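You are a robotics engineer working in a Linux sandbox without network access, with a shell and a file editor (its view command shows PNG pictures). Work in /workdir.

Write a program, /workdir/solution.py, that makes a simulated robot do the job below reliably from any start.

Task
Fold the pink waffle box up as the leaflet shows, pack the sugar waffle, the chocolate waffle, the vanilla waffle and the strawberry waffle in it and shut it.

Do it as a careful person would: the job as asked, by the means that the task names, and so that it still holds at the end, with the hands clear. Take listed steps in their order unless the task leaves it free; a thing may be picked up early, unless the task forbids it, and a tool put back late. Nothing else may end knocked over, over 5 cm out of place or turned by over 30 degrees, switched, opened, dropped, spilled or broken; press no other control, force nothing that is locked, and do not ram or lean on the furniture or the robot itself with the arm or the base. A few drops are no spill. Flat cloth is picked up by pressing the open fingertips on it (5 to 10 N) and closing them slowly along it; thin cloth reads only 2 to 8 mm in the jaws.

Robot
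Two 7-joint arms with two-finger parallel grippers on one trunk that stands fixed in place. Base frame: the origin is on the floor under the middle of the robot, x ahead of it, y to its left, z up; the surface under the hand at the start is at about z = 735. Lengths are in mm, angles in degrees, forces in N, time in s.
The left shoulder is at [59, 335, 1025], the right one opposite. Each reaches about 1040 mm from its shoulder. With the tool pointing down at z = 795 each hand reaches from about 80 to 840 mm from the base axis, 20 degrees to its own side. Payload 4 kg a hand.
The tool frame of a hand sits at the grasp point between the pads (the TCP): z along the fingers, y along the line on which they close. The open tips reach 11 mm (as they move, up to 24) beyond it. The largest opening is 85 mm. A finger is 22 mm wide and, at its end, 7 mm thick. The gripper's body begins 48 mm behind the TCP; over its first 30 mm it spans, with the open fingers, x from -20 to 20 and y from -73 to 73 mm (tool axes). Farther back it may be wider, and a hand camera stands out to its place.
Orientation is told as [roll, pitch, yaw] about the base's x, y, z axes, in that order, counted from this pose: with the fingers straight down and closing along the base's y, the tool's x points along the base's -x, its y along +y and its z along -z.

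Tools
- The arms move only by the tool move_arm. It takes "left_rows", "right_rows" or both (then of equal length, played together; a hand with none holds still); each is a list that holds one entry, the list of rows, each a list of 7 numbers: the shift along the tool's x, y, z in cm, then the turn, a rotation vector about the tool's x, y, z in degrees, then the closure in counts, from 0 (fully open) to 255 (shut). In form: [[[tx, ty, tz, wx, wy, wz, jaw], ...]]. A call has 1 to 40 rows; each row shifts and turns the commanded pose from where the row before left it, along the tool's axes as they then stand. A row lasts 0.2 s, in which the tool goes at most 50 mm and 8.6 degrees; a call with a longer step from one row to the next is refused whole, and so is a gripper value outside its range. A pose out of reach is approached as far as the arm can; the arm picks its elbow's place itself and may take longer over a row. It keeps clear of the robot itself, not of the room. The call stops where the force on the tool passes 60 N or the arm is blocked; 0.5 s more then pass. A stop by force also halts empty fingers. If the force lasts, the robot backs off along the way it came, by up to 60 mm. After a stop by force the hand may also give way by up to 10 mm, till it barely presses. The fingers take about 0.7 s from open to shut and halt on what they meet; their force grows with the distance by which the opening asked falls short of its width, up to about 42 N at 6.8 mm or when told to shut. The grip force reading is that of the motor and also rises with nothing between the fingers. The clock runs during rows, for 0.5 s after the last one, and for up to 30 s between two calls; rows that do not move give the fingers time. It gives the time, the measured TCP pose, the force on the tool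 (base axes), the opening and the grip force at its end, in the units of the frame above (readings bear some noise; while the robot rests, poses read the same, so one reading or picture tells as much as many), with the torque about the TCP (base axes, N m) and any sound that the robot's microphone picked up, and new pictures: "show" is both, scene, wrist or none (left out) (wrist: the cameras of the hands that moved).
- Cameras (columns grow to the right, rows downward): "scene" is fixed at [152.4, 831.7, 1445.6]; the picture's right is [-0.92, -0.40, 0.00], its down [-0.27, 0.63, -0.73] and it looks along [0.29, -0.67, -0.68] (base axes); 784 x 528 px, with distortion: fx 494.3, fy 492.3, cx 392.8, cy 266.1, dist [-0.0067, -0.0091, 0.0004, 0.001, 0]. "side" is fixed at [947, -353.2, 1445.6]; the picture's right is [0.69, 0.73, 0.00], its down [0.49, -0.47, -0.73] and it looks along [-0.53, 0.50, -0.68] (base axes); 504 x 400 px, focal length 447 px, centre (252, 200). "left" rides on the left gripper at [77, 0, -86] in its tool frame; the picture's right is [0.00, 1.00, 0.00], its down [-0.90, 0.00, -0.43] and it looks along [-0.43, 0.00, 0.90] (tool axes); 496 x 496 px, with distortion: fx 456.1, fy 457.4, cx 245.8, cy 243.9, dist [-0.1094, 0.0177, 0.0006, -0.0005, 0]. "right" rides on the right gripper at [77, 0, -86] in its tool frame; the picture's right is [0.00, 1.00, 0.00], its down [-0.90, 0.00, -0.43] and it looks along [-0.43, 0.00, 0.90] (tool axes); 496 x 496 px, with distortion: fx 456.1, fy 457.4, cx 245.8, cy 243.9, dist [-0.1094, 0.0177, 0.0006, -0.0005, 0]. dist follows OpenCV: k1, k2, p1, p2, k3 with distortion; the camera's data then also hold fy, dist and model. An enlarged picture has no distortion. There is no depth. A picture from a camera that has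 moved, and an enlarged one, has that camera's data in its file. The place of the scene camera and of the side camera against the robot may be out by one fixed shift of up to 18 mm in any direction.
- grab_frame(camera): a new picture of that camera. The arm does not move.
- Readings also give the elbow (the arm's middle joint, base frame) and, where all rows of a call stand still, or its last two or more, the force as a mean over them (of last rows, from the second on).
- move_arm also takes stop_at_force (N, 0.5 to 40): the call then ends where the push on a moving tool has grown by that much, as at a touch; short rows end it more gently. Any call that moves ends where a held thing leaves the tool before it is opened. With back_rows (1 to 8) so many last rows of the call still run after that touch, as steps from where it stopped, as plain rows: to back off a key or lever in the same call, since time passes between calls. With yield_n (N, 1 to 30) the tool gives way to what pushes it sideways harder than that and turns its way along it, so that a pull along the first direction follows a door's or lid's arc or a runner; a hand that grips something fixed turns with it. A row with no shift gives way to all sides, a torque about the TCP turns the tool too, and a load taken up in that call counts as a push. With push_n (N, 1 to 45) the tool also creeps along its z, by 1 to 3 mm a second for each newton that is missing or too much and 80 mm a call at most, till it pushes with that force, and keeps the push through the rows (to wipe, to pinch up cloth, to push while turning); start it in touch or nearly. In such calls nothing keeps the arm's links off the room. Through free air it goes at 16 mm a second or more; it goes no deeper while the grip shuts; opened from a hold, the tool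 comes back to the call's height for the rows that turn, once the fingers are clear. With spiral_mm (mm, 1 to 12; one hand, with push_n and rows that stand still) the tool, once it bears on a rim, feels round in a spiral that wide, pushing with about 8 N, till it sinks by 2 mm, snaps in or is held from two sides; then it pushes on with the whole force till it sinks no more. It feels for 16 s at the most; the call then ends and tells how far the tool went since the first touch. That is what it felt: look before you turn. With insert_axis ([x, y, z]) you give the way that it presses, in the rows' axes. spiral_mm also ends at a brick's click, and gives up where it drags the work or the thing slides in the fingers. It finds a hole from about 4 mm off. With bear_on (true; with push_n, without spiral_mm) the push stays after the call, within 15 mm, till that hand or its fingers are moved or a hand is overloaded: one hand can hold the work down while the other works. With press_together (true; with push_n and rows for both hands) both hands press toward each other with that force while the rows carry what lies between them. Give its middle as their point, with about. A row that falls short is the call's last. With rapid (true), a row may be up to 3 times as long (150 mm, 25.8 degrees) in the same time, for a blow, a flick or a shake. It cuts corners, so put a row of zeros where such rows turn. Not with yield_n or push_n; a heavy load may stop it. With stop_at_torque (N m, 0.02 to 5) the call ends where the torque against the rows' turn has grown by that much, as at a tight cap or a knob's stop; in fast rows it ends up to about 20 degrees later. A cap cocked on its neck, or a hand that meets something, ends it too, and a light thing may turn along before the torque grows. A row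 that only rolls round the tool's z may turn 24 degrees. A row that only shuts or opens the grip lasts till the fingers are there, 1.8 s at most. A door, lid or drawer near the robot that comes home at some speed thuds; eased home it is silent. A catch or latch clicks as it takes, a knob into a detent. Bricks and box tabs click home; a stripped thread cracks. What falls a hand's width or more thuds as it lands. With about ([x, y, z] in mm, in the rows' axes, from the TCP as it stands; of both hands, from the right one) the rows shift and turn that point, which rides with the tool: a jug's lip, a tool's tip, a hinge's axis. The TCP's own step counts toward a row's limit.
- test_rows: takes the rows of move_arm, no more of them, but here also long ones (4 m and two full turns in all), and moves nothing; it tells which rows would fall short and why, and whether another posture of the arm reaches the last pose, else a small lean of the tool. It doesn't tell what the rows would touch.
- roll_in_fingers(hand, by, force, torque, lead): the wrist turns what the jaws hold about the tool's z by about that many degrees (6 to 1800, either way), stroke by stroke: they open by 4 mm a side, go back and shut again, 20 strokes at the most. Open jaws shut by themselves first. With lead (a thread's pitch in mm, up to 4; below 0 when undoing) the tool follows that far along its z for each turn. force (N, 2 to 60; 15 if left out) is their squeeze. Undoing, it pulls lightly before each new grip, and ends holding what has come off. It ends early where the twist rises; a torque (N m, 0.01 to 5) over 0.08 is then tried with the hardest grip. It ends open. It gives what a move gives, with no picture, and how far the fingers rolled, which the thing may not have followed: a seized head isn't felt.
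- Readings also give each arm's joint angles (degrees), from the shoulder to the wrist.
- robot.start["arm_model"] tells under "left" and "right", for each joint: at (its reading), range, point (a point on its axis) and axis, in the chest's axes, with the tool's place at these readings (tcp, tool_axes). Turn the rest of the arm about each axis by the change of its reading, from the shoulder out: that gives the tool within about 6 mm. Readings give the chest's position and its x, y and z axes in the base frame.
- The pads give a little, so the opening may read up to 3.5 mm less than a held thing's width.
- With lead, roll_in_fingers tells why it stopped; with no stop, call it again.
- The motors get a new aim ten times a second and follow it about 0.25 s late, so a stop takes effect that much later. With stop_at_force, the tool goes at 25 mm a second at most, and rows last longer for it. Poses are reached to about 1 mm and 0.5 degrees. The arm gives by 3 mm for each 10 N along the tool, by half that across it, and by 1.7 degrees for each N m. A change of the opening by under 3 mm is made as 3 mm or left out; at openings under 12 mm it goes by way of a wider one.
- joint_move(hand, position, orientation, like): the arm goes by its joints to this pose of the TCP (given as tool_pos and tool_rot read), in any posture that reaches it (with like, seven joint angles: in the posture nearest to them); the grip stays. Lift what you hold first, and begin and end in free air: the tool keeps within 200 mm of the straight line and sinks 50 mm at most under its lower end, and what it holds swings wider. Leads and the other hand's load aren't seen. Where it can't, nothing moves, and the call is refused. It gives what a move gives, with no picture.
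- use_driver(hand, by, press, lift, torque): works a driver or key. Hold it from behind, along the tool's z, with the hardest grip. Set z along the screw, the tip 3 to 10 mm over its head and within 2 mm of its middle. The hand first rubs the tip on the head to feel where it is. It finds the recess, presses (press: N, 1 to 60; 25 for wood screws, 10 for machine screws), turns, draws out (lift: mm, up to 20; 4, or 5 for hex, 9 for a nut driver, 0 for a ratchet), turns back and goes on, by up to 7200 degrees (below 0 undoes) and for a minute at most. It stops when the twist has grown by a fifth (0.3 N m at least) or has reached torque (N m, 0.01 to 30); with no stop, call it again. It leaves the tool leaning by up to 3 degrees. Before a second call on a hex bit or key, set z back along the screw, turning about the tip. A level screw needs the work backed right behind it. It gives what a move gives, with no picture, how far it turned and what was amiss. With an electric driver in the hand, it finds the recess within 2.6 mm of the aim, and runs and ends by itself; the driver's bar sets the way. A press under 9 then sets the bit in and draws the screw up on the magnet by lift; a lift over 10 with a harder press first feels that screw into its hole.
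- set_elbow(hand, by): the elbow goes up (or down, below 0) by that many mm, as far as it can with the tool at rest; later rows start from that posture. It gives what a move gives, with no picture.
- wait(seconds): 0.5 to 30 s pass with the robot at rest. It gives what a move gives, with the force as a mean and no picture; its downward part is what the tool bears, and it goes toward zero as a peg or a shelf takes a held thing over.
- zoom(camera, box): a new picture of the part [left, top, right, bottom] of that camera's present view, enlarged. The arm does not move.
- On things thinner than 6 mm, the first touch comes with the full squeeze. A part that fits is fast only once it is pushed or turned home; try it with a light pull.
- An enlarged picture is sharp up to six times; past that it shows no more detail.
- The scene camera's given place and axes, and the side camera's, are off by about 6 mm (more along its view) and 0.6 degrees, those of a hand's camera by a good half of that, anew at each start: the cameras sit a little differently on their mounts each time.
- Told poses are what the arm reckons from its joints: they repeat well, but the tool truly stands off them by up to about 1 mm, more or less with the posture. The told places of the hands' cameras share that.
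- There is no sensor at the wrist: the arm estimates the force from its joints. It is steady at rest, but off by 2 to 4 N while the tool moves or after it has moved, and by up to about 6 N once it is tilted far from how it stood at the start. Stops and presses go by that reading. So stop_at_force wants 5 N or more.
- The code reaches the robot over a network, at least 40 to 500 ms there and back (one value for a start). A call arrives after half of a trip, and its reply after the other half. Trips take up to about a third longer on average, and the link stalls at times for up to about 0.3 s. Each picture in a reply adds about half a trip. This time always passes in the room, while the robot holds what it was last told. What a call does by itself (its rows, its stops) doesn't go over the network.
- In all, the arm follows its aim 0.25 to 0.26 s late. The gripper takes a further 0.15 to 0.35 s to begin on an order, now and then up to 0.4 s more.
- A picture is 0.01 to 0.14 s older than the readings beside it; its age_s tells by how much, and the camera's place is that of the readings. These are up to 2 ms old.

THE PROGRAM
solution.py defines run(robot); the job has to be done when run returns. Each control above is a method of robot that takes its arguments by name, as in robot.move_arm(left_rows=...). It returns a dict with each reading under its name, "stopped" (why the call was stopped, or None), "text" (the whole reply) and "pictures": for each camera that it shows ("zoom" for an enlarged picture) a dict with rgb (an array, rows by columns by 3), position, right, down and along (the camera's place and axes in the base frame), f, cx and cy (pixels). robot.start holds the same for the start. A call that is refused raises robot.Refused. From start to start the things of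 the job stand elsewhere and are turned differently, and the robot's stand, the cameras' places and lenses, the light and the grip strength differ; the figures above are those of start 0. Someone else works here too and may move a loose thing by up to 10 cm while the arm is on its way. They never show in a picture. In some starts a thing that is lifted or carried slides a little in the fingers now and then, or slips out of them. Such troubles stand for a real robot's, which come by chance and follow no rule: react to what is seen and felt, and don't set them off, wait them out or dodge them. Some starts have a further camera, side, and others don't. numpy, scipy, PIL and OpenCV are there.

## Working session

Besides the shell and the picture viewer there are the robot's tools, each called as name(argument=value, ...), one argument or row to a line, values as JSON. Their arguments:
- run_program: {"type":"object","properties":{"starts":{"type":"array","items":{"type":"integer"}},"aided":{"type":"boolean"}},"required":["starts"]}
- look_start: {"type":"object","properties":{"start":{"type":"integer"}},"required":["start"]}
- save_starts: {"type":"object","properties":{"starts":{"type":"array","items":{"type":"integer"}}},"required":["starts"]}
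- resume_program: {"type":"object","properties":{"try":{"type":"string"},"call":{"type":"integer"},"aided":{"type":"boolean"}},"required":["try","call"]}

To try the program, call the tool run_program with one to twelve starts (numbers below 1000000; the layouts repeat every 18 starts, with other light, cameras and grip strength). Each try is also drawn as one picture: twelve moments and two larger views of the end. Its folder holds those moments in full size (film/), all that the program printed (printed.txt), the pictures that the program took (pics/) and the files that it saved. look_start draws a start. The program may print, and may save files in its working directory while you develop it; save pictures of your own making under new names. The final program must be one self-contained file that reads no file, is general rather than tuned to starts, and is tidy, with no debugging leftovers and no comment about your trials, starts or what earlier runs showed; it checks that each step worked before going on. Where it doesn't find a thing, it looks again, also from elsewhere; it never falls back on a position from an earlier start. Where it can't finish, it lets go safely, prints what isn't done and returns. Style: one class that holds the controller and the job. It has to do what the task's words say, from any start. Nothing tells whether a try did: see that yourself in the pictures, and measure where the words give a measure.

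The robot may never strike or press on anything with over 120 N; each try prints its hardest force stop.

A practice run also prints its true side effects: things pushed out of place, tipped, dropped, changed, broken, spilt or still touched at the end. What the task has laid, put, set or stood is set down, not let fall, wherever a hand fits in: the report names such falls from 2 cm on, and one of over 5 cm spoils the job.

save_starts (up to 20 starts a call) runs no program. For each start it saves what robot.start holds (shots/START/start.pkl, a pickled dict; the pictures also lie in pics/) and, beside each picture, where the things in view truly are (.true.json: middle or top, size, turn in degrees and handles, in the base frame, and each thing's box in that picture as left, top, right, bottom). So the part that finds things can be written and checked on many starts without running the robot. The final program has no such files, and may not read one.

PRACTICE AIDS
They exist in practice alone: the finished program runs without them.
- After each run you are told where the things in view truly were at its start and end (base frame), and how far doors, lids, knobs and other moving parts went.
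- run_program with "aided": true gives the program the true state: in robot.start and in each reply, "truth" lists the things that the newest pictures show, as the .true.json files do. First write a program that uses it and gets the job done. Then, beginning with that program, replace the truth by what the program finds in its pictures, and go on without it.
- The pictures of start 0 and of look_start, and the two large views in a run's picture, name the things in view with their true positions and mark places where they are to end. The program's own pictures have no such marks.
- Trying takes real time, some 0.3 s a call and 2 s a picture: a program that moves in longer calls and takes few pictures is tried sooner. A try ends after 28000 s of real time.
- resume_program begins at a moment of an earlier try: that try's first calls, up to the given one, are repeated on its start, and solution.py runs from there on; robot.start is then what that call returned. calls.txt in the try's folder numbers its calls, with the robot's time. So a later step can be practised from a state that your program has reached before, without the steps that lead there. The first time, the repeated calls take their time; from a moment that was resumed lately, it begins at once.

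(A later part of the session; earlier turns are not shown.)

```bash
cd /workdir; cat src/f_pack.py src/g_job.py; cat src/dev.py build.py exp.py
```

```text
    # ---------------------------------------------------------------- packing

    def look_down(self, point, height=190.0):
        """A view from the right hand's camera, straight down on a point."""
        self.travel(RIGHT, np.array([point[0], point[1] - 30.0, TABLE + height]), attitude(-90, 0, -25), FULL_OPENING)
        return self.take(RIGHT)[0]

    def seek_waffle(self, flavour, places):
        """Looks at these places, then all round the tray, till it finds a waffle; gives its pose and its top's height."""
        around = [self.tray[:2] + offset for offset in ((0, 0), (0, 180), (0, -150), (120, 0), (-80, 0))]
        for place in list(places) + around + [self.box[:2]]:
            view = self.look_down(place, 230.0)
            for pose, kind in self.find_waffles(view, place):
                if kind == flavour:
                    self.locate_neighbours([view])
                    on_tray = np.all(np.abs(within(self.tray, placed(pose, [[0, 0, 0]])[0])[:2]) < TRAY[:2])
                    return pose, WAFFLE[2] + (4.0 if on_tray else CARD if self.in_box(pose, 0.0) else 0.0)
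        raise RuntimeError(f"the {flavour} waffle is not to be found")

    def in_box(self, pose, size=1.0):
        """Whether a waffle's corners, or with size 0 its middle, lie within the walls."""
        corners = within(self.box, placed(pose, grid([-1, 1], [-1, 1], [0]) * WAFFLE * size))
        return bool(np.all(np.abs(corners[:, :2]) < (HALF_X, HALF_Y)))

    def waffle_near(self, flavour, pose, top):
        """The pose of that waffle as the right hand's camera shows it now, or None."""
        found = self.find_waffles(self.take(RIGHT)[0], pose, top, reach=90.0)
        return next((pose for pose, kind in found if kind == flavour), None)

    def pick(self, flavour, pose, top):
        """Takes a waffle by its long sides, with a light grip, and lifts it."""
        def grasp(tips):
            return self.tip_at(np.array([*pose[:2], TABLE + tips]), attitude(-45 + wrap(pose[2] + 45, 180)), 50.0)

        self.travel(RIGHT, *grasp(top + 45.0), 62.0 if self.in_box(pose, 0.0) else 68.0, height=70.0)
        pose = self.waffle_near(flavour, pose, top)
        if pose is None:
            raise RuntimeError(f"the {flavour} waffle is not where it was")
        depth = top - (5.5 if self.in_box(pose, 0.0) else 10.0)
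        self.move(RIGHT, [grasp(top + 20.0), grasp(top + 8.0)])
        if not self.move(RIGHT, [grasp(depth)], step=4.0, stop_at_force=8.0):
            raise RuntimeError(f"the fingers met something at the {flavour} waffle")
        self.move(RIGHT, [(*grasp(depth), 47.5)])
        self.rest(0.5)
        self.carrying = True
        self.shift(RIGHT, (70.0 - depth) * UP, step=20.0)
        return top - depth

    def lay(self, flavour, bite):
        """Carries the waffle over its bed, sees how it sits in the fingers by now, and sets it down."""
        x, y, tips = BEDS[flavour]
        for _ in range(2):
            before = self.box
            self.travel(RIGHT, *self.tip_at(self.at(x, y, 70.0), self.axes(0), 50.0), height=70.0)
            self.locate_box(self.take())
            if np.linalg.norm(self.box - before) < 6.0:
                break
        pose = self.waffle_near(flavour, self.at(x, y, 0), 70.0 + bite)
        if pose is None:
            raise RuntimeError(f"the {flavour} waffle is not in the fingers")
        swing = wrap(self.box[2] - pose[2], 180.0)
        place, axes = self.aim[RIGHT]
        place = self.at(x, y, 0) + turn(UP, swing) @ (place - [*pose[:2], TABLE])
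        axes = turn(UP, swing) @ axes
        lowest = max(tips, CARD + WAFFLE[2] - bite)
        self.move(RIGHT, [(place, axes), (place + (lowest + 25.0 - 70.0) * UP, axes)], step=20.0)
        self.move(RIGHT, [(place + (lowest - 70.0) * UP, axes)], step=4.0, stop_at_force=8.0)
        self.move(RIGHT, [(*self.aim[RIGHT], 58.0)])
        self.carrying = False
        self.shift(RIGHT, 70.0 * UP)

    def packed(self):
        """The flavours of the waffles that lie in their beds."""
        view = self.look_down(self.at(0, 0, 0))
        return {flavour for pose, flavour in self.find_waffles(view, self.box, CARD + WAFFLE[2], reach=130.0)
                if self.in_box(pose) and np.linalg.norm(pose[:2] - self.at(*BEDS[flavour])[:2]) < 15.0}

    def pack(self):
        """Packs the waffles one by one; one that slips or is moved is looked for again."""
        packed, places = self.packed(), []
        for _ in range(10):
            flavour = next((flavour for flavour in BEDS if flavour not in packed), None)
            if flavour is None:
                return
            try:
                self.lay(flavour, self.pick(flavour, *self.seek_waffle(flavour, places)))
                places = []
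            except RuntimeError as trouble:
                places = [self.aim[RIGHT][0][:2]]
                self.recover(trouble)
                self.check()
            packed = self.packed()
        raise RuntimeError(f"the {flavour} waffle did not get into the box")

    # ---------------------------------------------------------------- room

    def clearance(self, points):
        """For each set of points: the least distance to the leaflet's face and to the tray with its waffles."""
        leaflet, tray = within(self.leaflet, points), np.abs(within(self.tray, points))
        gaps = np.maximum(LEAFLET_SLOPE * leaflet[..., 2] - leaflet[..., 0], np.abs(leaflet[..., 1]) - LEAFLET_HALF_WIDTH - 25.0)
        return np.minimum(gaps, np.max(tray - TRAY - (6.0, 6.0, 18.0), -1)).min(-1)

    def margin(self, step, poses):
        """For each pose of the box: the room that the box and the hands have to spare in this step."""
        margin = self.clearance(placed(poses, self.box_points()))
        for hand, x, y, z, yaw, lean, opening in STATIONS[step]:
            axes = attitude(yaw, 0.0, lean)
            tcp = np.array([x, y, z]) - tip_reach(opening) * axes[:, 2]
            reach = np.linalg.norm(placed(poses, [tcp - WRIST_TO_TCP * axes[:, 2]])[:, 0] - self.shoulder[hand], axis=1)
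            room = self.clearance(placed(poses, tcp + hand_corners(opening) @ axes.T))
            margin = np.min([margin, room, reach - SHORTEST_REACH, LONGEST_REACH - reach], 0)
        return margin

    def best_place(self, step):
        """A pose for the box that suits this step and as many of the next ones as may be, and has a free way to it."""
        stage, ideal = next(stage for stage in STAGES if step in stage[0])
        poses = np.add(ideal, grid(steps(60.0, 4.0), steps(160.0, 8.0), steps(12.0, 3.0)))
        margins = np.minimum.accumulate([self.margin(name, poses) for name in stage[stage.index(step):]])
        served = np.sum(margins > 3.0, 0)
        worth = 100.0 * served + np.minimum(margins[np.maximum(served - 1, 0), np.arange(len(poses))], 20.0)
        worth -= np.abs(poses - ideal) @ (0.1, 0.05, 0.7)
        points = self.box_points()
        least = min(self.clearance(placed(self.box, points)), 5.0) - 2.0
        for pose in poses[np.argsort(-worth)[:500]]:
            if self.clearance(placed(np.linspace(self.box, pose, 8), points)).min() > least:
                return pose
        raise RuntimeError(f"there is no room for the {step}")

    def make_room(self, step):
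        """Slides the box to a better place if this step can't be done well where it lies."""
        walls = ["front wall"] if self.angles["back wall"] > 20.0 else [wall for wall in HANDLES if self.angles[wall] > 60.0]
        ideal = next(ideal for stage, ideal in STAGES if step in stage)
        for _ in range(2 if walls else 0):
            margin = self.margin(step, self.box[None])[0]
            askew = abs(self.box[2]) > 15.0 or self.box[0] < ideal[0] - 40.0
            if margin > 10.0 and not askew:
                return
            goal = self.best_place(step)
            if margin > self.margin(step, goal[None])[0] - 6.0 and not askew:
                return
            if HANDLES[walls[0]][0] == LEFT:
                self.travel(RIGHT, np.array([goal[0] - 20.0, min(goal[1], self.box[1]) - 200.0, TABLE + 190.0]), attitude(-90, 0, -35))
            self.drag(walls[0], goal)
            self.check()

    # ---------------------------------------------------------------- the job

    def let_go(self):
        """Frees both hands from whatever they do; a waffle that is still held is set down first."""
        if self.carrying and self.reading["right_width"] > 48.2:
            self.shift(RIGHT, (TABLE + 10.0 + tip_reach(50.0) - self.aim[RIGHT][0][2]) * UP, step=5.0, stop_at_force=8.0)
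        self.carrying = False
        for hand in (LEFT, RIGHT):
            if hand in self.relief:
                self.lift_off(hand)
            self.aim[hand] = self.pose(hand)
            self.move(hand, [(*self.aim[hand], min(FULL_OPENING, self.reading[hand + "_width"] + 12.0))])
            self.shift(hand, max(0.0, TABLE + 110.0 - self.aim[hand][0][2]) * UP)

    def stand_back(self):
        """Takes the hands off the box, to where their cameras look down on its body and on its lid."""
        for hand in list(self.relief):
            self.lift_off(hand)
        ways = [(LEFT, self.at(0, 230, 250), self.axes(90, 0, 25)), (RIGHT, self.at(0, -120, 235), self.axes(-90, 0, -35))]
        for hand, *pose in ways[::-1] if within(self.box, self.aim[RIGHT][0])[1] > 50.0 else ways:
            self.travel(hand, *pose, FULL_OPENING)

    def recover(self, trouble):
        """Gets both arms free and into their usual postures after a step has gone wrong."""
        print(f"Trying again: {trouble}.")
        self.let_go()
        self.stand_back()
        for hand in (LEFT, RIGHT):
            self.swing_to(hand, *self.aim[hand])

    def check(self, expected=()):
        """Looks at the box; tells whether these creases stand within their ranges (least, usual, most)."""
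        expected = dict(expected)
        self.angles.update({crease: usual for crease, (_, usual, _) in expected.items()})
        for _ in range(3):
            before = self.box
            self.stand_back()
            views = self.take()
            if self.locate_box(views, list(expected)) and np.linalg.norm(self.box - before) < 60.0:
                self.locate_neighbours(views)
                return all(least <= self.angles[crease] <= most for crease, (least, _, most) in expected.items())
        raise RuntimeError("the box is not to be made out")

    def survey(self):
        """Finds the blank, the tray and the leaflet, and trues the cameras on the blank's outline."""
        views = [make_view(*item) for item in self.robot.start["pictures"].items()]
        for attempt in range(3):
            self.box, _ = self.search(views, "pink", self.patch(views, "pink", 300.0), 130.0, 180.0, self.box_points(), step=18.0)
            self.fit_box(views, reaches=(25.0, 12.0))
            aside = min(self.box[1] - 380.0, self.aim[LEFT][0][1] - 260.0) - 80.0 * attempt
            self.swing_to(RIGHT, np.array([340.0, aside, TABLE + 360.0]), attitude(-10.0))
            self.swing_to(LEFT, self.at(0, 90, 320), attitude(15.0))
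            views += self.take(LEFT, RIGHT)
            for x, y, yaw in ((40, 200, 180), (0, 120, 265)):
                self.travel(LEFT, self.at(x, y, 320), attitude(yaw))
                views += self.take(LEFT)
            self.stand_back()
            views += self.take()
            self.travel(RIGHT, self.at(0, -100, 260), attitude(-170.0, 0.0, -20.0))
            views += self.take(RIGHT)
            self.fit_box(views, cameras=list(self.mounts), reaches=(25.0, 12.0, 6.0, 3.0))
            self.locate_neighbours(views)
            if max(map(self.on_table_colour, views)) < 0.08 and self.tray is not None and self.leaflet is not None:
                return
            self.mounts = {camera: np.zeros(6) for camera in self.mounts}
            self.tray = self.leaflet = None
            views = self.take()
        raise RuntimeError("the blank, the tray and the leaflet were not all found")

    def fold(self, step, action, expected):
        """Does a step till the box shows its result."""
        for _ in range(3):
            self.make_room(step)
            try:
                action()
                if self.check(expected):
                    return
            except RuntimeError as trouble:
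                self.recover(trouble)
                if self.check(expected) and expected:
                    return
        raise RuntimeError(f"the {step} would not fold")

    def plan(self):
        """The steps of the job: their names, what does them, and the angles at which they leave their creases."""
        square, ear, wing, rolled = (78.0, 88.0, 110.0), (55.0, 88.0, 130.0), (80.0, 90.0, 110.0), (60.0, 90.0, 120.0)
        walls = [("far wall", lambda: self.make_wall(1), {"far wall": square}),
                 ("near wall", lambda: self.make_wall(-1), {"near wall": square})]
        if self.margin("far wall", self.box[None]) < min(0.0, self.margin("near wall", self.box[None])):
            walls.reverse()
        return walls + [
            ("back ears", lambda: self.make_ears(1), {"far back ear": ear, "near back ear": ear}),
            ("front ears", lambda: self.make_ears(-1), {"far front ear": ear, "near front ear": ear}),
            ("front wall", self.make_front, {"front wall": (82.0, 90.0, 98.0), "rim": rolled, "inner wall": rolled}),
            ("far wing", lambda: self.make_wing(1), {"far wing": wing}),
            ("near wing", lambda: self.make_wing(-1), {"near wing": wing}),
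            ("flap", self.make_flap, {"flap": (45.0, 60.0, 100.0)}),
            ("back wall", self.raise_back, {"back wall": (25.0, 38.0, 70.0)}),
            ("packing", self.pack, {}),
            ("lid", self.shut_lid, {"back wall": (80.0, 88.0, 98.0), "lid": (84.0, 93.0, 105.0), "flap": rolled}),
        ]

# ======================================================================== development only
import json, pickle, base64, time, traceback, builtins
np.set_printoptions(precision=1, suppress=True, linewidth=220)
PIV = {'right side': (106.3, 0), 'left side': (-106.3, 0), 'back wall': (0, 85.5), 'front wall': (0, -85.5)}
TRUE = {'far wall': 'right side', 'near wall': 'left side', 'far front ear': 'right front ear', 'far back ear': 'right back ear', 'near front ear': 'left front ear',
        'near back ear': 'left back ear', 'rim': 'wall top', 'far wing': 'right lid wing', 'near wing': 'left lid wing', 'flap': 'lid flap'}
def log(*a):
    with open('log.txt', 'a') as f: builtins.print(*a, file=f)
def print(*a):
    builtins.print(*a); log('PRINT', *a)
def segd(a, b, c, d):
    t = np.linspace(0, 1, 25)[:, None]; return np.linalg.norm((a + t * (b - a))[:, None] - (c + t * (d - c))[None], axis=2).min()
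class Spy:
    def __init__(s, robot):
        s.r = robot; s.start = dict(robot.start); s.Refused = robot.Refused; s.job = None; s.n = 0; s.truth = {}; s.note(robot.start)
    def note(s, r):
        for x in r.get('truth') or []: s.truth[x['name'].replace('pink waffle box ', '')] = dict(x, n=s.n)
    def __getattr__(s, name):
        f = getattr(s.r, name)
        def call(**k):
            r = f(**k); s.n += 1; j = s.job; s.note(r)
            open('texts.txt', 'a').write(f'### {s.n} {name}\n' + r['text'] + '\n')
            if name in ('move_arm', 'joint_move', 'set_elbow'):
                ch = []
                for h in (LEFT, RIGHT):
                    tcp, ax, pts, _ = j.kinematics(h, np.array(r[h + '_joint angles'])); ch.append([pts[1], pts[3], pts[5], tcp - 100 * ax[:, 2]])
                gap = min(segd(*ch[0][a:a + 2], *ch[1][b:b + 2]) for a in range(3) for b in range(3))
                for h in (LEFT, RIGHT):
                    if h + '_rows' in k or k.get('hand') == h:
                        Rb = turn(UP, j.box[2]); p = np.array(r[h + '_tool_pos'])
                        R = Rotation.from_euler('xyz', r[h + '_tool_rot'], degrees=True).as_matrix() @ TOOL_DOWN
                        tip = Rb.T @ (p + tip_reach(min(85, r[h + '_width'])) * R[:, 2] - j.at(0, 0, 0))
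                        log(f"#{s.n} {r['clock']:.0f}s {h[0]} tip", tip, 'lag', Rb.T @ (j.aim[h][0] - p), 'att', np.round(attitude_of(Rb.T @ R)).astype(int), 'F', Rb.T @ r[h + '_wrist_force'], f"w{r[h + '_width']} g{r[h + '_gripper_force']}", 'q', np.round(r[h + '_joint angles']).astype(int), f'gap{gap:.0f}', ('STOP ' + r['stopped'][:90] if 'as much as' not in r['stopped'] else 'touch') if r['stopped'] else '')
            if name not in ('grab_frame', 'zoom'):
                for l in r['text'].split('\n'):
                    if l.split(':')[0] not in r and ('allow a turn' not in l or 'out of reach' in l) and 'as much as' not in l or 'out of reach' in l: log('     >', l[:300])
            if r.get('heard'): log('     HEARD', r['heard'])
            return r
        return call
class Dev(WaffleBoxJob):
    def joints(self, hand):
        return np.array(self.reading[hand + "_joint angles"], float)

    def kinematics(self, hand, joints):
        """The TCP, the tool axes, and each joint's point and axis at these joint angles."""
        arm = self.arms[hand]
        axes = np.array(self.reading["chest axes"], float).T
        shift = np.array(self.reading["chest position"], float)
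        points, directions = [], []
        steps = Rotation.from_rotvec(np.radians(joints - arm["at"])[:, None] * np.array(arm["axis"])).as_matrix()
        for point, axis, step in zip(arm["point"], arm["axis"], steps):
            points.append(axes @ point + shift)
            directions.append(axes @ axis)
            axes = axes @ step
            shift = points[-1] - axes @ point
        return axes @ arm["tcp"] + shift, axes @ np.array(arm["tool_axes"]).T, np.array(points), np.array(directions)

    def true_box(s):
        T = s.robot.truth; b = T.get('pink waffle box')
        if not b: return None
        A = [(0, 0)]; P = [b['centre'][:2]]
        for k, v in PIV.items():
            if k in T and T[k]['n'] > b['n'] - 4: A.append(v); P.append(T[k]['pivot'][:2])
        A = np.array(A, float); P = np.array(P, float)
        f = lambda x: np.r_[(A @ turn(UP, x[2])[:2, :2].T + x[:2] - P).ravel(), x[2] - b['yaw']]
        return least_squares(f, [*b['centre'][:2], b['yaw']]).x
    def true_angles(s):
        T = s.robot.truth
        return {k: T[TRUE.get(k, k)]['now'] for k in PANELS if TRUE.get(k, k) in T and T[TRUE.get(k, k)]['n'] > s.robot.n - 5}
    def take(s, *cams):
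        views = super().take(*cams); s.shots += 1
        pickle.dump(dict(views=[dict(camera=v['camera'], lens=v['lens'], position=v['position'], axes=v['axes'], png=cv2.imencode('.png', v['rgb'])[1]) for v in views], truth=s.robot.truth, true_box=s.true_box(), true_angles=s.true_angles(), box=s.box, angles=dict(s.angles), mounts=dict(s.mounts), n=s.robot.n, step=s.now), open(f'shot_{s.robot.n:04d}.pkl', 'wb'))
        return views
    def fit_box(s, *a, **k):
        s.agree = super().fit_box(*a, **k); return s.agree
    def locate_box(s, views, creases=()):
        t0 = time.process_time(); ok = super().locate_box(views, creases); t = s.true_box(); A = s.true_angles(); sh = lambda k: ''.join(w[0] for w in k.split()) + (k[-3] if ' w' in k else '') if ' ' in k else k
        log(f'== #{s.robot.n} {s.now} ok={ok} box', s.box, 'err', None if t is None else s.box - t, f'len {s.agree:.0f} wood', np.array([100 * s.on_table_colour(v) for v in views]).astype(int), ' '.join(f'{sh(k)}={s.angles[k]:.0f}/{A.get(k, "?")}' for k in PANELS if k in creases or abs(s.angles[k] - A.get(k, s.angles[k])) > 5), f'cpu{time.process_time() - t0:.1f}')
        return ok
    def locate_neighbours(s, views):
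        old = s.tray, s.leaflet; super().locate_neighbours(views); T = s.robot.truth
        for k, a, b in (('waffle tray', old[0], s.tray), ('waffle box leaflet', old[1], s.leaflet)):
            t = T.get(k); t = t and (t['centre'][:2], t['yaw'])
            if a is not b or t != s.last.get(k): log('   ', k, b, 'true', t)
            s.last[k] = t
    def find_waffles(s, view, *a, **k):
        found = super().find_waffles(view, *a, **k); T = s.robot.truth
        log('   waffles', *[f"{fl[:4]} {p} " + (f"err {np.r_[p[:2] - T[fl + ' waffle']['centre'][:2], wrap(p[2] - T[fl + ' waffle']['yaw'], 180)]}" if fl + ' waffle' in T else '') for p, fl in found])
        return found
    def drag(s, wall, goal):
        log('DRAG', wall, s.box, '->', goal); super().drag(wall, goal)
    def peek(s):
        for c in ('scene', 'side'):
            if c in s.mounts: s.robot.grab_frame(camera=c)
        t = s.true_box(); A = s.true_angles()
        if t is not None: log('     PEEK', np.r_[within(s.box, np.r_[t[:2], TABLE])[:2], t[2] - s.box[2]], {k: A[k] for k in ('back wall', 'lid', 'flap', 'far wing', 'near wing', 'far back ear', 'near back ear') if k in A})
    def move(s, *a, **k):
        ok = super().move(*a, **k)
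        if s.now in s.peeks and s.inlid: s.peek()
        return ok
    peeks = (); inlid = False
    def shut_lid(s):
        s.inlid = True; super().shut_lid(); s.inlid = False
    def make_room(s, step):
        super().make_room(step); log('STEP', step, 'box', s.box, 'margin', s.margin(step, s.box[None]))
    def mark(s, name):
        st = {k: v for k, v in s.__dict__.items() if k not in ('robot', 'reading')}
        pickle.dump(dict(state=st, n=s.robot.n, reading={k: v for k, v in s.reading.items() if k not in ('pictures', 'truth', 'scene', 'side', 'left', 'right')}), open(f'mark_{name.replace(" ", "_")}.pkl', 'wb'))
        log(f'@@ MARK {name} call {s.robot.n} clock {s.reading["clock"]}')
def run(robot):
    saved = pickle.loads(base64.b64decode(STATE)) if STATE else None
    spy = Spy(robot)
    if saved: spy.start = {'pictures': {}, 'arm_model': saved['state']['arms'], **saved['reading'], **spy.start}; spy.n = saved['n']
    j = Dev(spy); j.arms = spy.start['arm_model']; spy.job = j; j.done = []; j.shots = 0; j.now = 'survey'; j.last = {}
    if saved: j.__dict__.update(saved['state'])
    try:
        script(j)
    except RuntimeError as e:
        print('TROUBLE', e)
    except Exception:
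        print(traceback.format_exc())
def whole(j, until=None):
    if not j.done:
        j.survey(); j.done.append('survey'); j.locate_box(j.take()); log('MOUNTS', {k: np.round(v, 2).tolist() for k, v in j.mounts.items()}); j.mark('survey')
    for step in j.plan():
        if step[0] not in j.done:
            j.now = step[0]; j.fold(*step); j.done.append(step[0]); j.mark(step[0])
            if step[0] == until: return
    print('ALL DONE, clicks', j.clicks)
import sys, glob, base64, pickle
# usage: build.py script.py [run_dir mark]
parts = sorted(glob.glob('src/[a-z]_*.py'))
txt = ''.join(open(p).read() for p in parts if not p.endswith('z_run.py'))
state = None
if len(sys.argv) > 2:
    raw = open(glob.glob(f'runs/{sys.argv[2]}*')[0] + f'/mark_{sys.argv[3]}.pkl', 'rb').read()
    state = base64.b64encode(raw).decode(); print('resume at call', pickle.loads(raw)['n'])
txt += open('src/dev.py').read() + f'\nSTATE = {state!r}\n' + open(sys.argv[1]).read()
open('solution.py', 'w').write(txt); compile(txt, 'solution.py', 'exec')
def script(j):
    j.peeks = ('lid',)
    whole(j)
```

```bash
cd /workdir; cat src/c_see.py; cat off.py
```

```text
    # ---------------------------------------------------------------- finding things

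    def seen(self, view, points):
        """Points of the base frame in the axes of a view's camera."""
        return in_camera(view, self.mounts[view["camera"]], points)

    def agreement(self, views, colour, poses, inside, outside=None):
        """For each pose of a thing: how well its points show in its colour, and those around it as table."""
        score = np.zeros(len(poses))
        for view in views:
            own, wood = view[colour].astype(np.float32), view["wood"].astype(np.float32)
            for points, image in ((inside, own - 2 * wood), (outside, 0.5 * wood - own)):
                for first in range(0, len(poses) * (points is not None), 5000):
                    pixels = to_pixels(view, self.seen(view, placed(poses[first:first + 5000], points)))
                    score[first:first + 5000] += sample(image, pixels).mean(1)
        return score

    def search(self, views, colour, around, reach, swing, inside, outside=None, step=12.0):
        """The pose of a thing that agrees best with the views, and how well it does."""
        best = np.asarray(around, float)
        for _ in range(3):
            poses = best + grid(steps(reach, step), steps(reach, step), steps(swing, step / 3))
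            score = self.agreement(views, colour, poses, inside, outside)
            best = poses[np.argmax(score - 1e-5 * np.linalg.norm(poses - best, axis=1))]
            reach, swing, step = 1.5 * step, step / 2, step / 3
        return best, score.max()

    def patch(self, views, colour, size, height=0.0):
        """The middle of the square of this size, on the table in reach, that shows most of a colour."""
        xs, ys = np.arange(150.0, 900.0, 10.0), np.arange(-600.0, 800.0, 10.0)
        points = grid(xs, ys, [TABLE + height])
        votes = sum(sample(view[colour] - 1.0 * view["wood"], to_pixels(view, self.seen(view, points))) for view in views)
        votes = cv2.blur(np.maximum(votes, -0.2).reshape(len(xs), len(ys)), (int(size / 10),) * 2)
        return np.array([*points[np.argmax(votes), :2], 0.0])

    def box_points(self):
        """Points all over the box as it is folded now, in the box frame."""
        panels, points, _ = edge_points(24.0)
        middles = np.array([[*outline.mean(0), 0.0] for *_, outline in PANELS.values()])
        return folded(self.angles, panels, points + 0.05 * (middles[panels] - points))

    def box_mask(self, view):
        """The pixels of a view that the box should cover."""
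        faces = [np.c_[outline, np.full(len(outline), side * CARD / 2)] @ axes.T + origin
                 for axes, origin, (*_, outline) in zip(*panel_frames(self.angles), PANELS.values()) for side in (-1, 1)]
        return silhouette(view, [self.seen(view, placed(self.box, face)) for face in faces])

    def outline_matches(self, view, reach):
        """Pairs the box's outline, as it should show, with the nearest edges between pink and table.

        Gives the points' panels, their places in them, the outline's normals and the edges' pixels.
        """
        panels, points, directions = edge_points(5.0)

        def shown(which, local):
            return self.seen(view, placed(self.box, folded(self.angles, which, local)))

        mask = self.box_mask(view)
        middle = shown(panels, points)
        pixels = to_pixels(view, middle)
        normals = (to_pixels(view, shown(panels, points + directions)) - pixels)[:, ::-1] * (1, -1)
        normals /= np.linalg.norm(normals, axis=1, keepdims=True) + 1e-9
        normals *= np.sign(sample(mask, pixels - 4 * normals) - sample(mask, pixels + 4 * normals))[:, None]
        face = np.sign(np.sum((to_pixels(view, shown(panels, points + UP)) - pixels) * normals, 1))
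        points = points + face[:, None] * CARD / 2 * UP
        pixels = to_pixels(view, shown(panels, points))
        keep = (middle[:, 2] > 40) & (sample(mask, pixels + 2 * normals) < 0.2) & (sample(mask, pixels - 4 * normals) > 0.8)
        keep &= sample(mask, pixels + 7 * normals) < 0.2

        scale = view["lens"][0, 0] / np.maximum(middle[:, 2], 40.0)
        fringe = (FRINGE * scale + 0.3)[:, None] * normals
        offsets = steps(min(45.0, np.max(scale[keep], initial=1.0) * reach + 2.0), 1.0)
        line = (pixels + fringe)[:, None] + offsets[:, None] * normals[:, None]
        level = sample(view["yellowness"], line) - 0.33
        inward = (2.5 + 1.5 * scale)[:, None, None] * normals[:, None]
        edge = (level < 0) & (np.roll(level, -1, 1) >= 0) & (np.abs(offsets) < scale[:, None] * reach + 1.0)
        edge &= (sample(view["pink"], line - inward) > 0.9) & (sample(view["wood"], line + 3 * normals[:, None]) > 0.9)
        edge[:, -1] = False
        rows = np.flatnonzero(keep & edge.any(1))
        nearest = np.argmin(np.where(edge, np.abs(offsets + 0.5), np.inf), 1)[rows]
        offset = offsets[nearest] + level[rows, nearest] / (level[rows, nearest] - level[rows, nearest + 1])
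        return panels[rows], points[rows], normals[rows], pixels[rows] + offset[:, None] * normals[rows]

    def fit_box(self, views, creases=(), cameras=(), reaches=(12.0, 6.0, 3.0)):
        """Fits the box's pose, the angles of some creases and the mounts of some cameras to its outline.

        Gives the length of outline that agrees.
        """
        def state():
            return np.r_[self.box, [self.angles[name] for name in creases], *[self.mounts[name] for name in cameras]]

        def adopt(values):
            self.box = values[:3].copy()
            self.angles.update(zip(creases, values[3:]))
            self.mounts.update(zip(cameras, values[3 + len(creases):].reshape(-1, 6).copy()))

        def misses(values):
            adopt(values)
            result = []
            for view, (panels, points, normals, pixels) in zip(views, matches):
                shown = self.seen(view, placed(self.box, folded(self.angles, panels, points)))
                scale = view["lens"][0, 0] / shown[:, 2]
                result.append(np.sum((to_pixels(view, shown) - pixels) * normals, 1) / np.hypot(0.8, 0.7 * scale))
            return np.concatenate(result)

        expected = np.r_[state()[:3 + len(creases)], np.zeros(6 * len(cameras))]
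        doubt = np.r_[3.0, 3.0, 1.0, [4.0] * len(creases), *[MOUNT_DOUBT[name in (LEFT, RIGHT)] for name in cameras]]
        for reach in reaches:
            matches = [self.outline_matches(view, reach) for view in views]
            softness = max(1.0, reach / 4)
            fit = least_squares(lambda values: np.r_[soften(misses(values), softness), (values - expected) / doubt],
                                state(), method="lm", diff_step=1e-5, x_scale=doubt, ftol=1e-4)
            agreeing = np.abs(misses(fit.x)) < 1.5
        return 5.0 * agreeing.sum()

    def take(self, *cameras):
        """New views from these cameras, or from all."""
        return [make_view(name, self.robot.grab_frame(camera=name)["pictures"][name]) for name in cameras or self.mounts]

    def track(self, views, colour, pose, inside, outside=None):
        """A thing's pose, which is changed only where another one agrees clearly better with the views."""
        best, score = self.search(views, colour, pose, 120.0, 30.0, inside, outside, step=15.0)
        return best if score > self.agreement(views, colour, pose[None], inside, outside)[0] + 0.25 else pose

    def on_table_colour(self, view):
        """The share of the box's points that a view shows as table, of those that it shows as table or box."""
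        pixels = to_pixels(view, self.seen(view, placed(self.box, self.box_points())))
        wood, pink = sample(view["wood"], pixels).sum(), sample(view["pink"], pixels).sum()
        return wood / (wood + pink + 30.0)

    def scan_crease(self, views, crease):
        """Sets a crease to the angle with which the box covers most pink and least table."""
        expected, scores = self.angles[crease], {}
        for angle in np.r_[expected, np.arange(0.0, 125.0, 8.0)]:
            self.angles[crease] = angle
            scores[angle] = -2.0 * abs(angle - expected)
            for view in views:
                mask = self.box_mask(view).astype(bool)
                area = (np.linalg.norm(view["position"] - self.at(0, 0, 0)) / view["lens"][0, 0]) ** 2
                scores[angle] += min(area, 1.5) * (int(view["pink"][mask].sum()) - int(view["wood"][mask].sum()))
        self.angles[crease] = max(scores, key=scores.get)

    def locate_box(self, views, creases=()):
        """Updates the box's pose and the angles of these creases; tells whether the views bear them out."""
        for crease in creases:
            self.scan_crease(views, crease)
        before = self.box
        self.box = self.track(views, "pink", self.box, self.box_points())
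        if self.box is not before:
            self.fit_box(views, reaches=(25.0, 12.0))
            for crease in creases:
                self.scan_crease(views, crease)
        return self.fit_box(views, creases) > 400.0 and max(map(self.on_table_colour, views)) < 0.2

    def locate_neighbours(self, views):
        """Finds the tray and the leaflet, or follows them if they have been moved."""
        ring = np.vstack([grid(np.linspace(-0.9, 0.9, 10), [-1, 1], [1]), grid([-1, 1], np.linspace(-0.9, 0.9, 10), [1])])
        tray = np.vstack([ring * (TRAY - (4, 4, 2)), ring * (TRAY - (12, 12, 7))]), ring * (TRAY + (10, 10, -12))
        across = np.linspace(-1, 1, 13) * (LEAFLET_HALF_WIDTH - 4)
        face = grid(across, [3.0, 8.0, 50.0, 110.0])
        leaflet = np.c_[LEAFLET_SLOPE * face[:, 1], face], grid([-5.0, -20.0], across, [0.0])
        if self.tray is None:
            pose, score = self.search(views, "blue", self.patch(views, "blue", 200.0), 110.0, 90.0, *tray)
            self.tray = pose if score > 0.6 else None
        else:
            self.tray = self.track(views, "blue", self.tray, *tray)
        if self.leaflet is None:
            middle = self.patch([view for view in views if view["camera"] in (LEFT, RIGHT)], "white", 200.0)
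            pose, score = self.search(views, "white", middle - (100.0, 0.0, 0.0), 200.0, 45.0, *leaflet, step=18.0)
            self.leaflet = pose if score > 0.6 else None
        else:
            self.leaflet = self.track(views, "white", self.leaflet, *leaflet)

    def find_waffles(self, view, middle, top=24.0, reach=220.0):
        """The waffles around a point whose tops lie about this high over the table: pose and flavour, clearest first.

        They are known by their five by three dark pockets, and told apart by the colour of the ridges.
        """
        offsets = steps(reach, 1.0)
        pixels = to_pixels(view, self.seen(view, placed((*middle[:2], 0.0), grid(offsets, offsets, [top]))))
        red = sample(view["rgb"][..., 0], pixels).reshape(len(offsets), -1)
        light = np.log(red + 8.0)
        depth = cv2.GaussianBlur(light, (0, 0), 5.0) - cv2.GaussianBlur(light, (0, 0), 1.3)
        contrast = np.sqrt(cv2.GaussianBlur(depth ** 2, (0, 0), 4.0) + 0.07 ** 2)
        depth = cv2.GaussianBlur(np.tanh(2.0 * depth / contrast), (0, 0), 1.0)
        pockets = grid(steps(2, 1.0), steps(1, 1.0), [0.0]) * (*POCKET_PITCH, 0.0)
        ridges = np.vstack([grid(np.arange(-2.5, 3), steps(1, 1.0), [0.0]), grid(steps(2, 1.0), np.arange(-1.5, 2), [0.0])])
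        ridges *= (*POCKET_PITCH, 0.0)

        def score(poses):
            values = [sample(depth, placed(poses, points)[..., 1::-1] + reach).mean(1) for points in (pockets, ridges)]
            return values[0] - values[1]

        smooth = cv2.GaussianBlur(depth, (0, 0), 2.5)
        spots = np.argwhere((smooth == cv2.dilate(smooth, np.ones((7, 7)))) & (smooth > 0.3)) - reach
        poses = np.array([(*spot, yaw) for spot in spots for yaw in np.arange(0.0, 180.0, 4.0)]).reshape(-1, 3)
        waffles = []
        for pose in poses[np.argsort(-score(poses))[:200]]:
            for step in (1.0, 0.3):
                near = pose + step * grid(*[steps(3, 1.0)] * 3)
                pose = near[np.argmax(score(near))]
            waffles.append((score(pose[None])[0], pose + (*middle[:2], 0.0)))
        found = []
        for value, pose in sorted(waffles, key=lambda waffle: -waffle[0]):
            if value > 1.15 and all(np.linalg.norm(pose[:2] - other[:2]) > 52.0 for other, _ in found):
                found.append((pose, self.flavour(view, placed(pose, ridges + top * UP))))
        return found

    def flavour(self, view, ridges):
        pixels = to_pixels(view, self.seen(view, ridges))
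        light, redness, yellowness = (sample(view[name], pixels) for name in ("light", "redness", "yellowness"))
        if np.median(light) < 0.55 * np.percentile(light, 85):
            return "chocolate"
        return "sugar" if np.median(yellowness) > 0.55 else "vanilla" if np.median(redness) < 0.3 else "strawberry"
import pickle, glob, numpy as np
txt=''.join(open(p).read() for p in sorted(glob.glob('/workdir/src/[a-z]_*.py')) if 'z_run' not in p)
exec(txt)
np.set_printoptions(precision=1, suppress=True, linewidth=220)
class Fake:
    def __init__(s,k): s.start=pickle.load(open(f'/workdir/shots/{k}/start.pkl','rb'))
def job(k):
    j=WaffleBoxJob(Fake(k)); j.arms=j.robot.start['arm_model']; return j
def chain(j,h,q):
    tcp,ax,pts,d=j.kinematics(h,np.array(q,float)); return np.array([pts[1],pts[3],pts[5],tcp-100*ax[:,2],tcp])
def segd(a,b,c,d):
    t=np.linspace(0,1,41)[:,None]; P=a+t*(b-a); Q=c+t*(d-c); return np.linalg.norm(P[:,None]-Q[None],axis=2).min()
def table(j,ql,qr):
    L=chain(j,LEFT,ql); R=chain(j,RIGHT,qr)
    return np.array([[segd(L[i],L[i+1],R[k],R[k+1]) for k in range(4)] for i in range(4)]),L,R
def shot(path):
    d=pickle.load(open(path,'rb')); V=[]
    for v in d['views']:
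        K=v['lens']; rgb=cv2.imdecode(v['png'],1)
        V.append(make_view(v['camera'],dict(rgb=rgb,f=K[0,0],fy=K[1,1],cx=K[0,2],cy=K[1,2],position=v['position'],right=v['axes'][0],down=v['axes'][1],along=v['axes'][2])))
    d['V']=V; return d
def restore(j,d):
    j.box=d['box'].copy(); j.angles=dict(d['angles']); j.mounts={k:v.copy() for k,v in d['mounts'].items()}
def draw(j,v,reach=3.):
    im=v['rgb'][...,::-1].copy(); m=j.box_mask(v); cs,_=cv2.findContours(m,cv2.RETR_LIST,cv2.CHAIN_APPROX_NONE); cv2.drawContours(im,cs,-1,(0,255,0),1)
    for p in j.outline_matches(v,reach)[3]: cv2.circle(im,tuple(np.round(p).astype(int)),1,(255,0,0),-1)
    return im
def tile(ims,n=4,size=(496,496)):
    ims=[cv2.copyMakeBorder(i[:size[1],:size[0]],0,max(0,size[1]-i.shape[0]),0,max(0,size[0]-i.shape[1]),0) for i in ims]
    while len(ims)%n: ims.append(0*ims[0])
    return np.vstack([np.hstack(ims[i:i+n]) for i in range(0,len(ims),n)])
```

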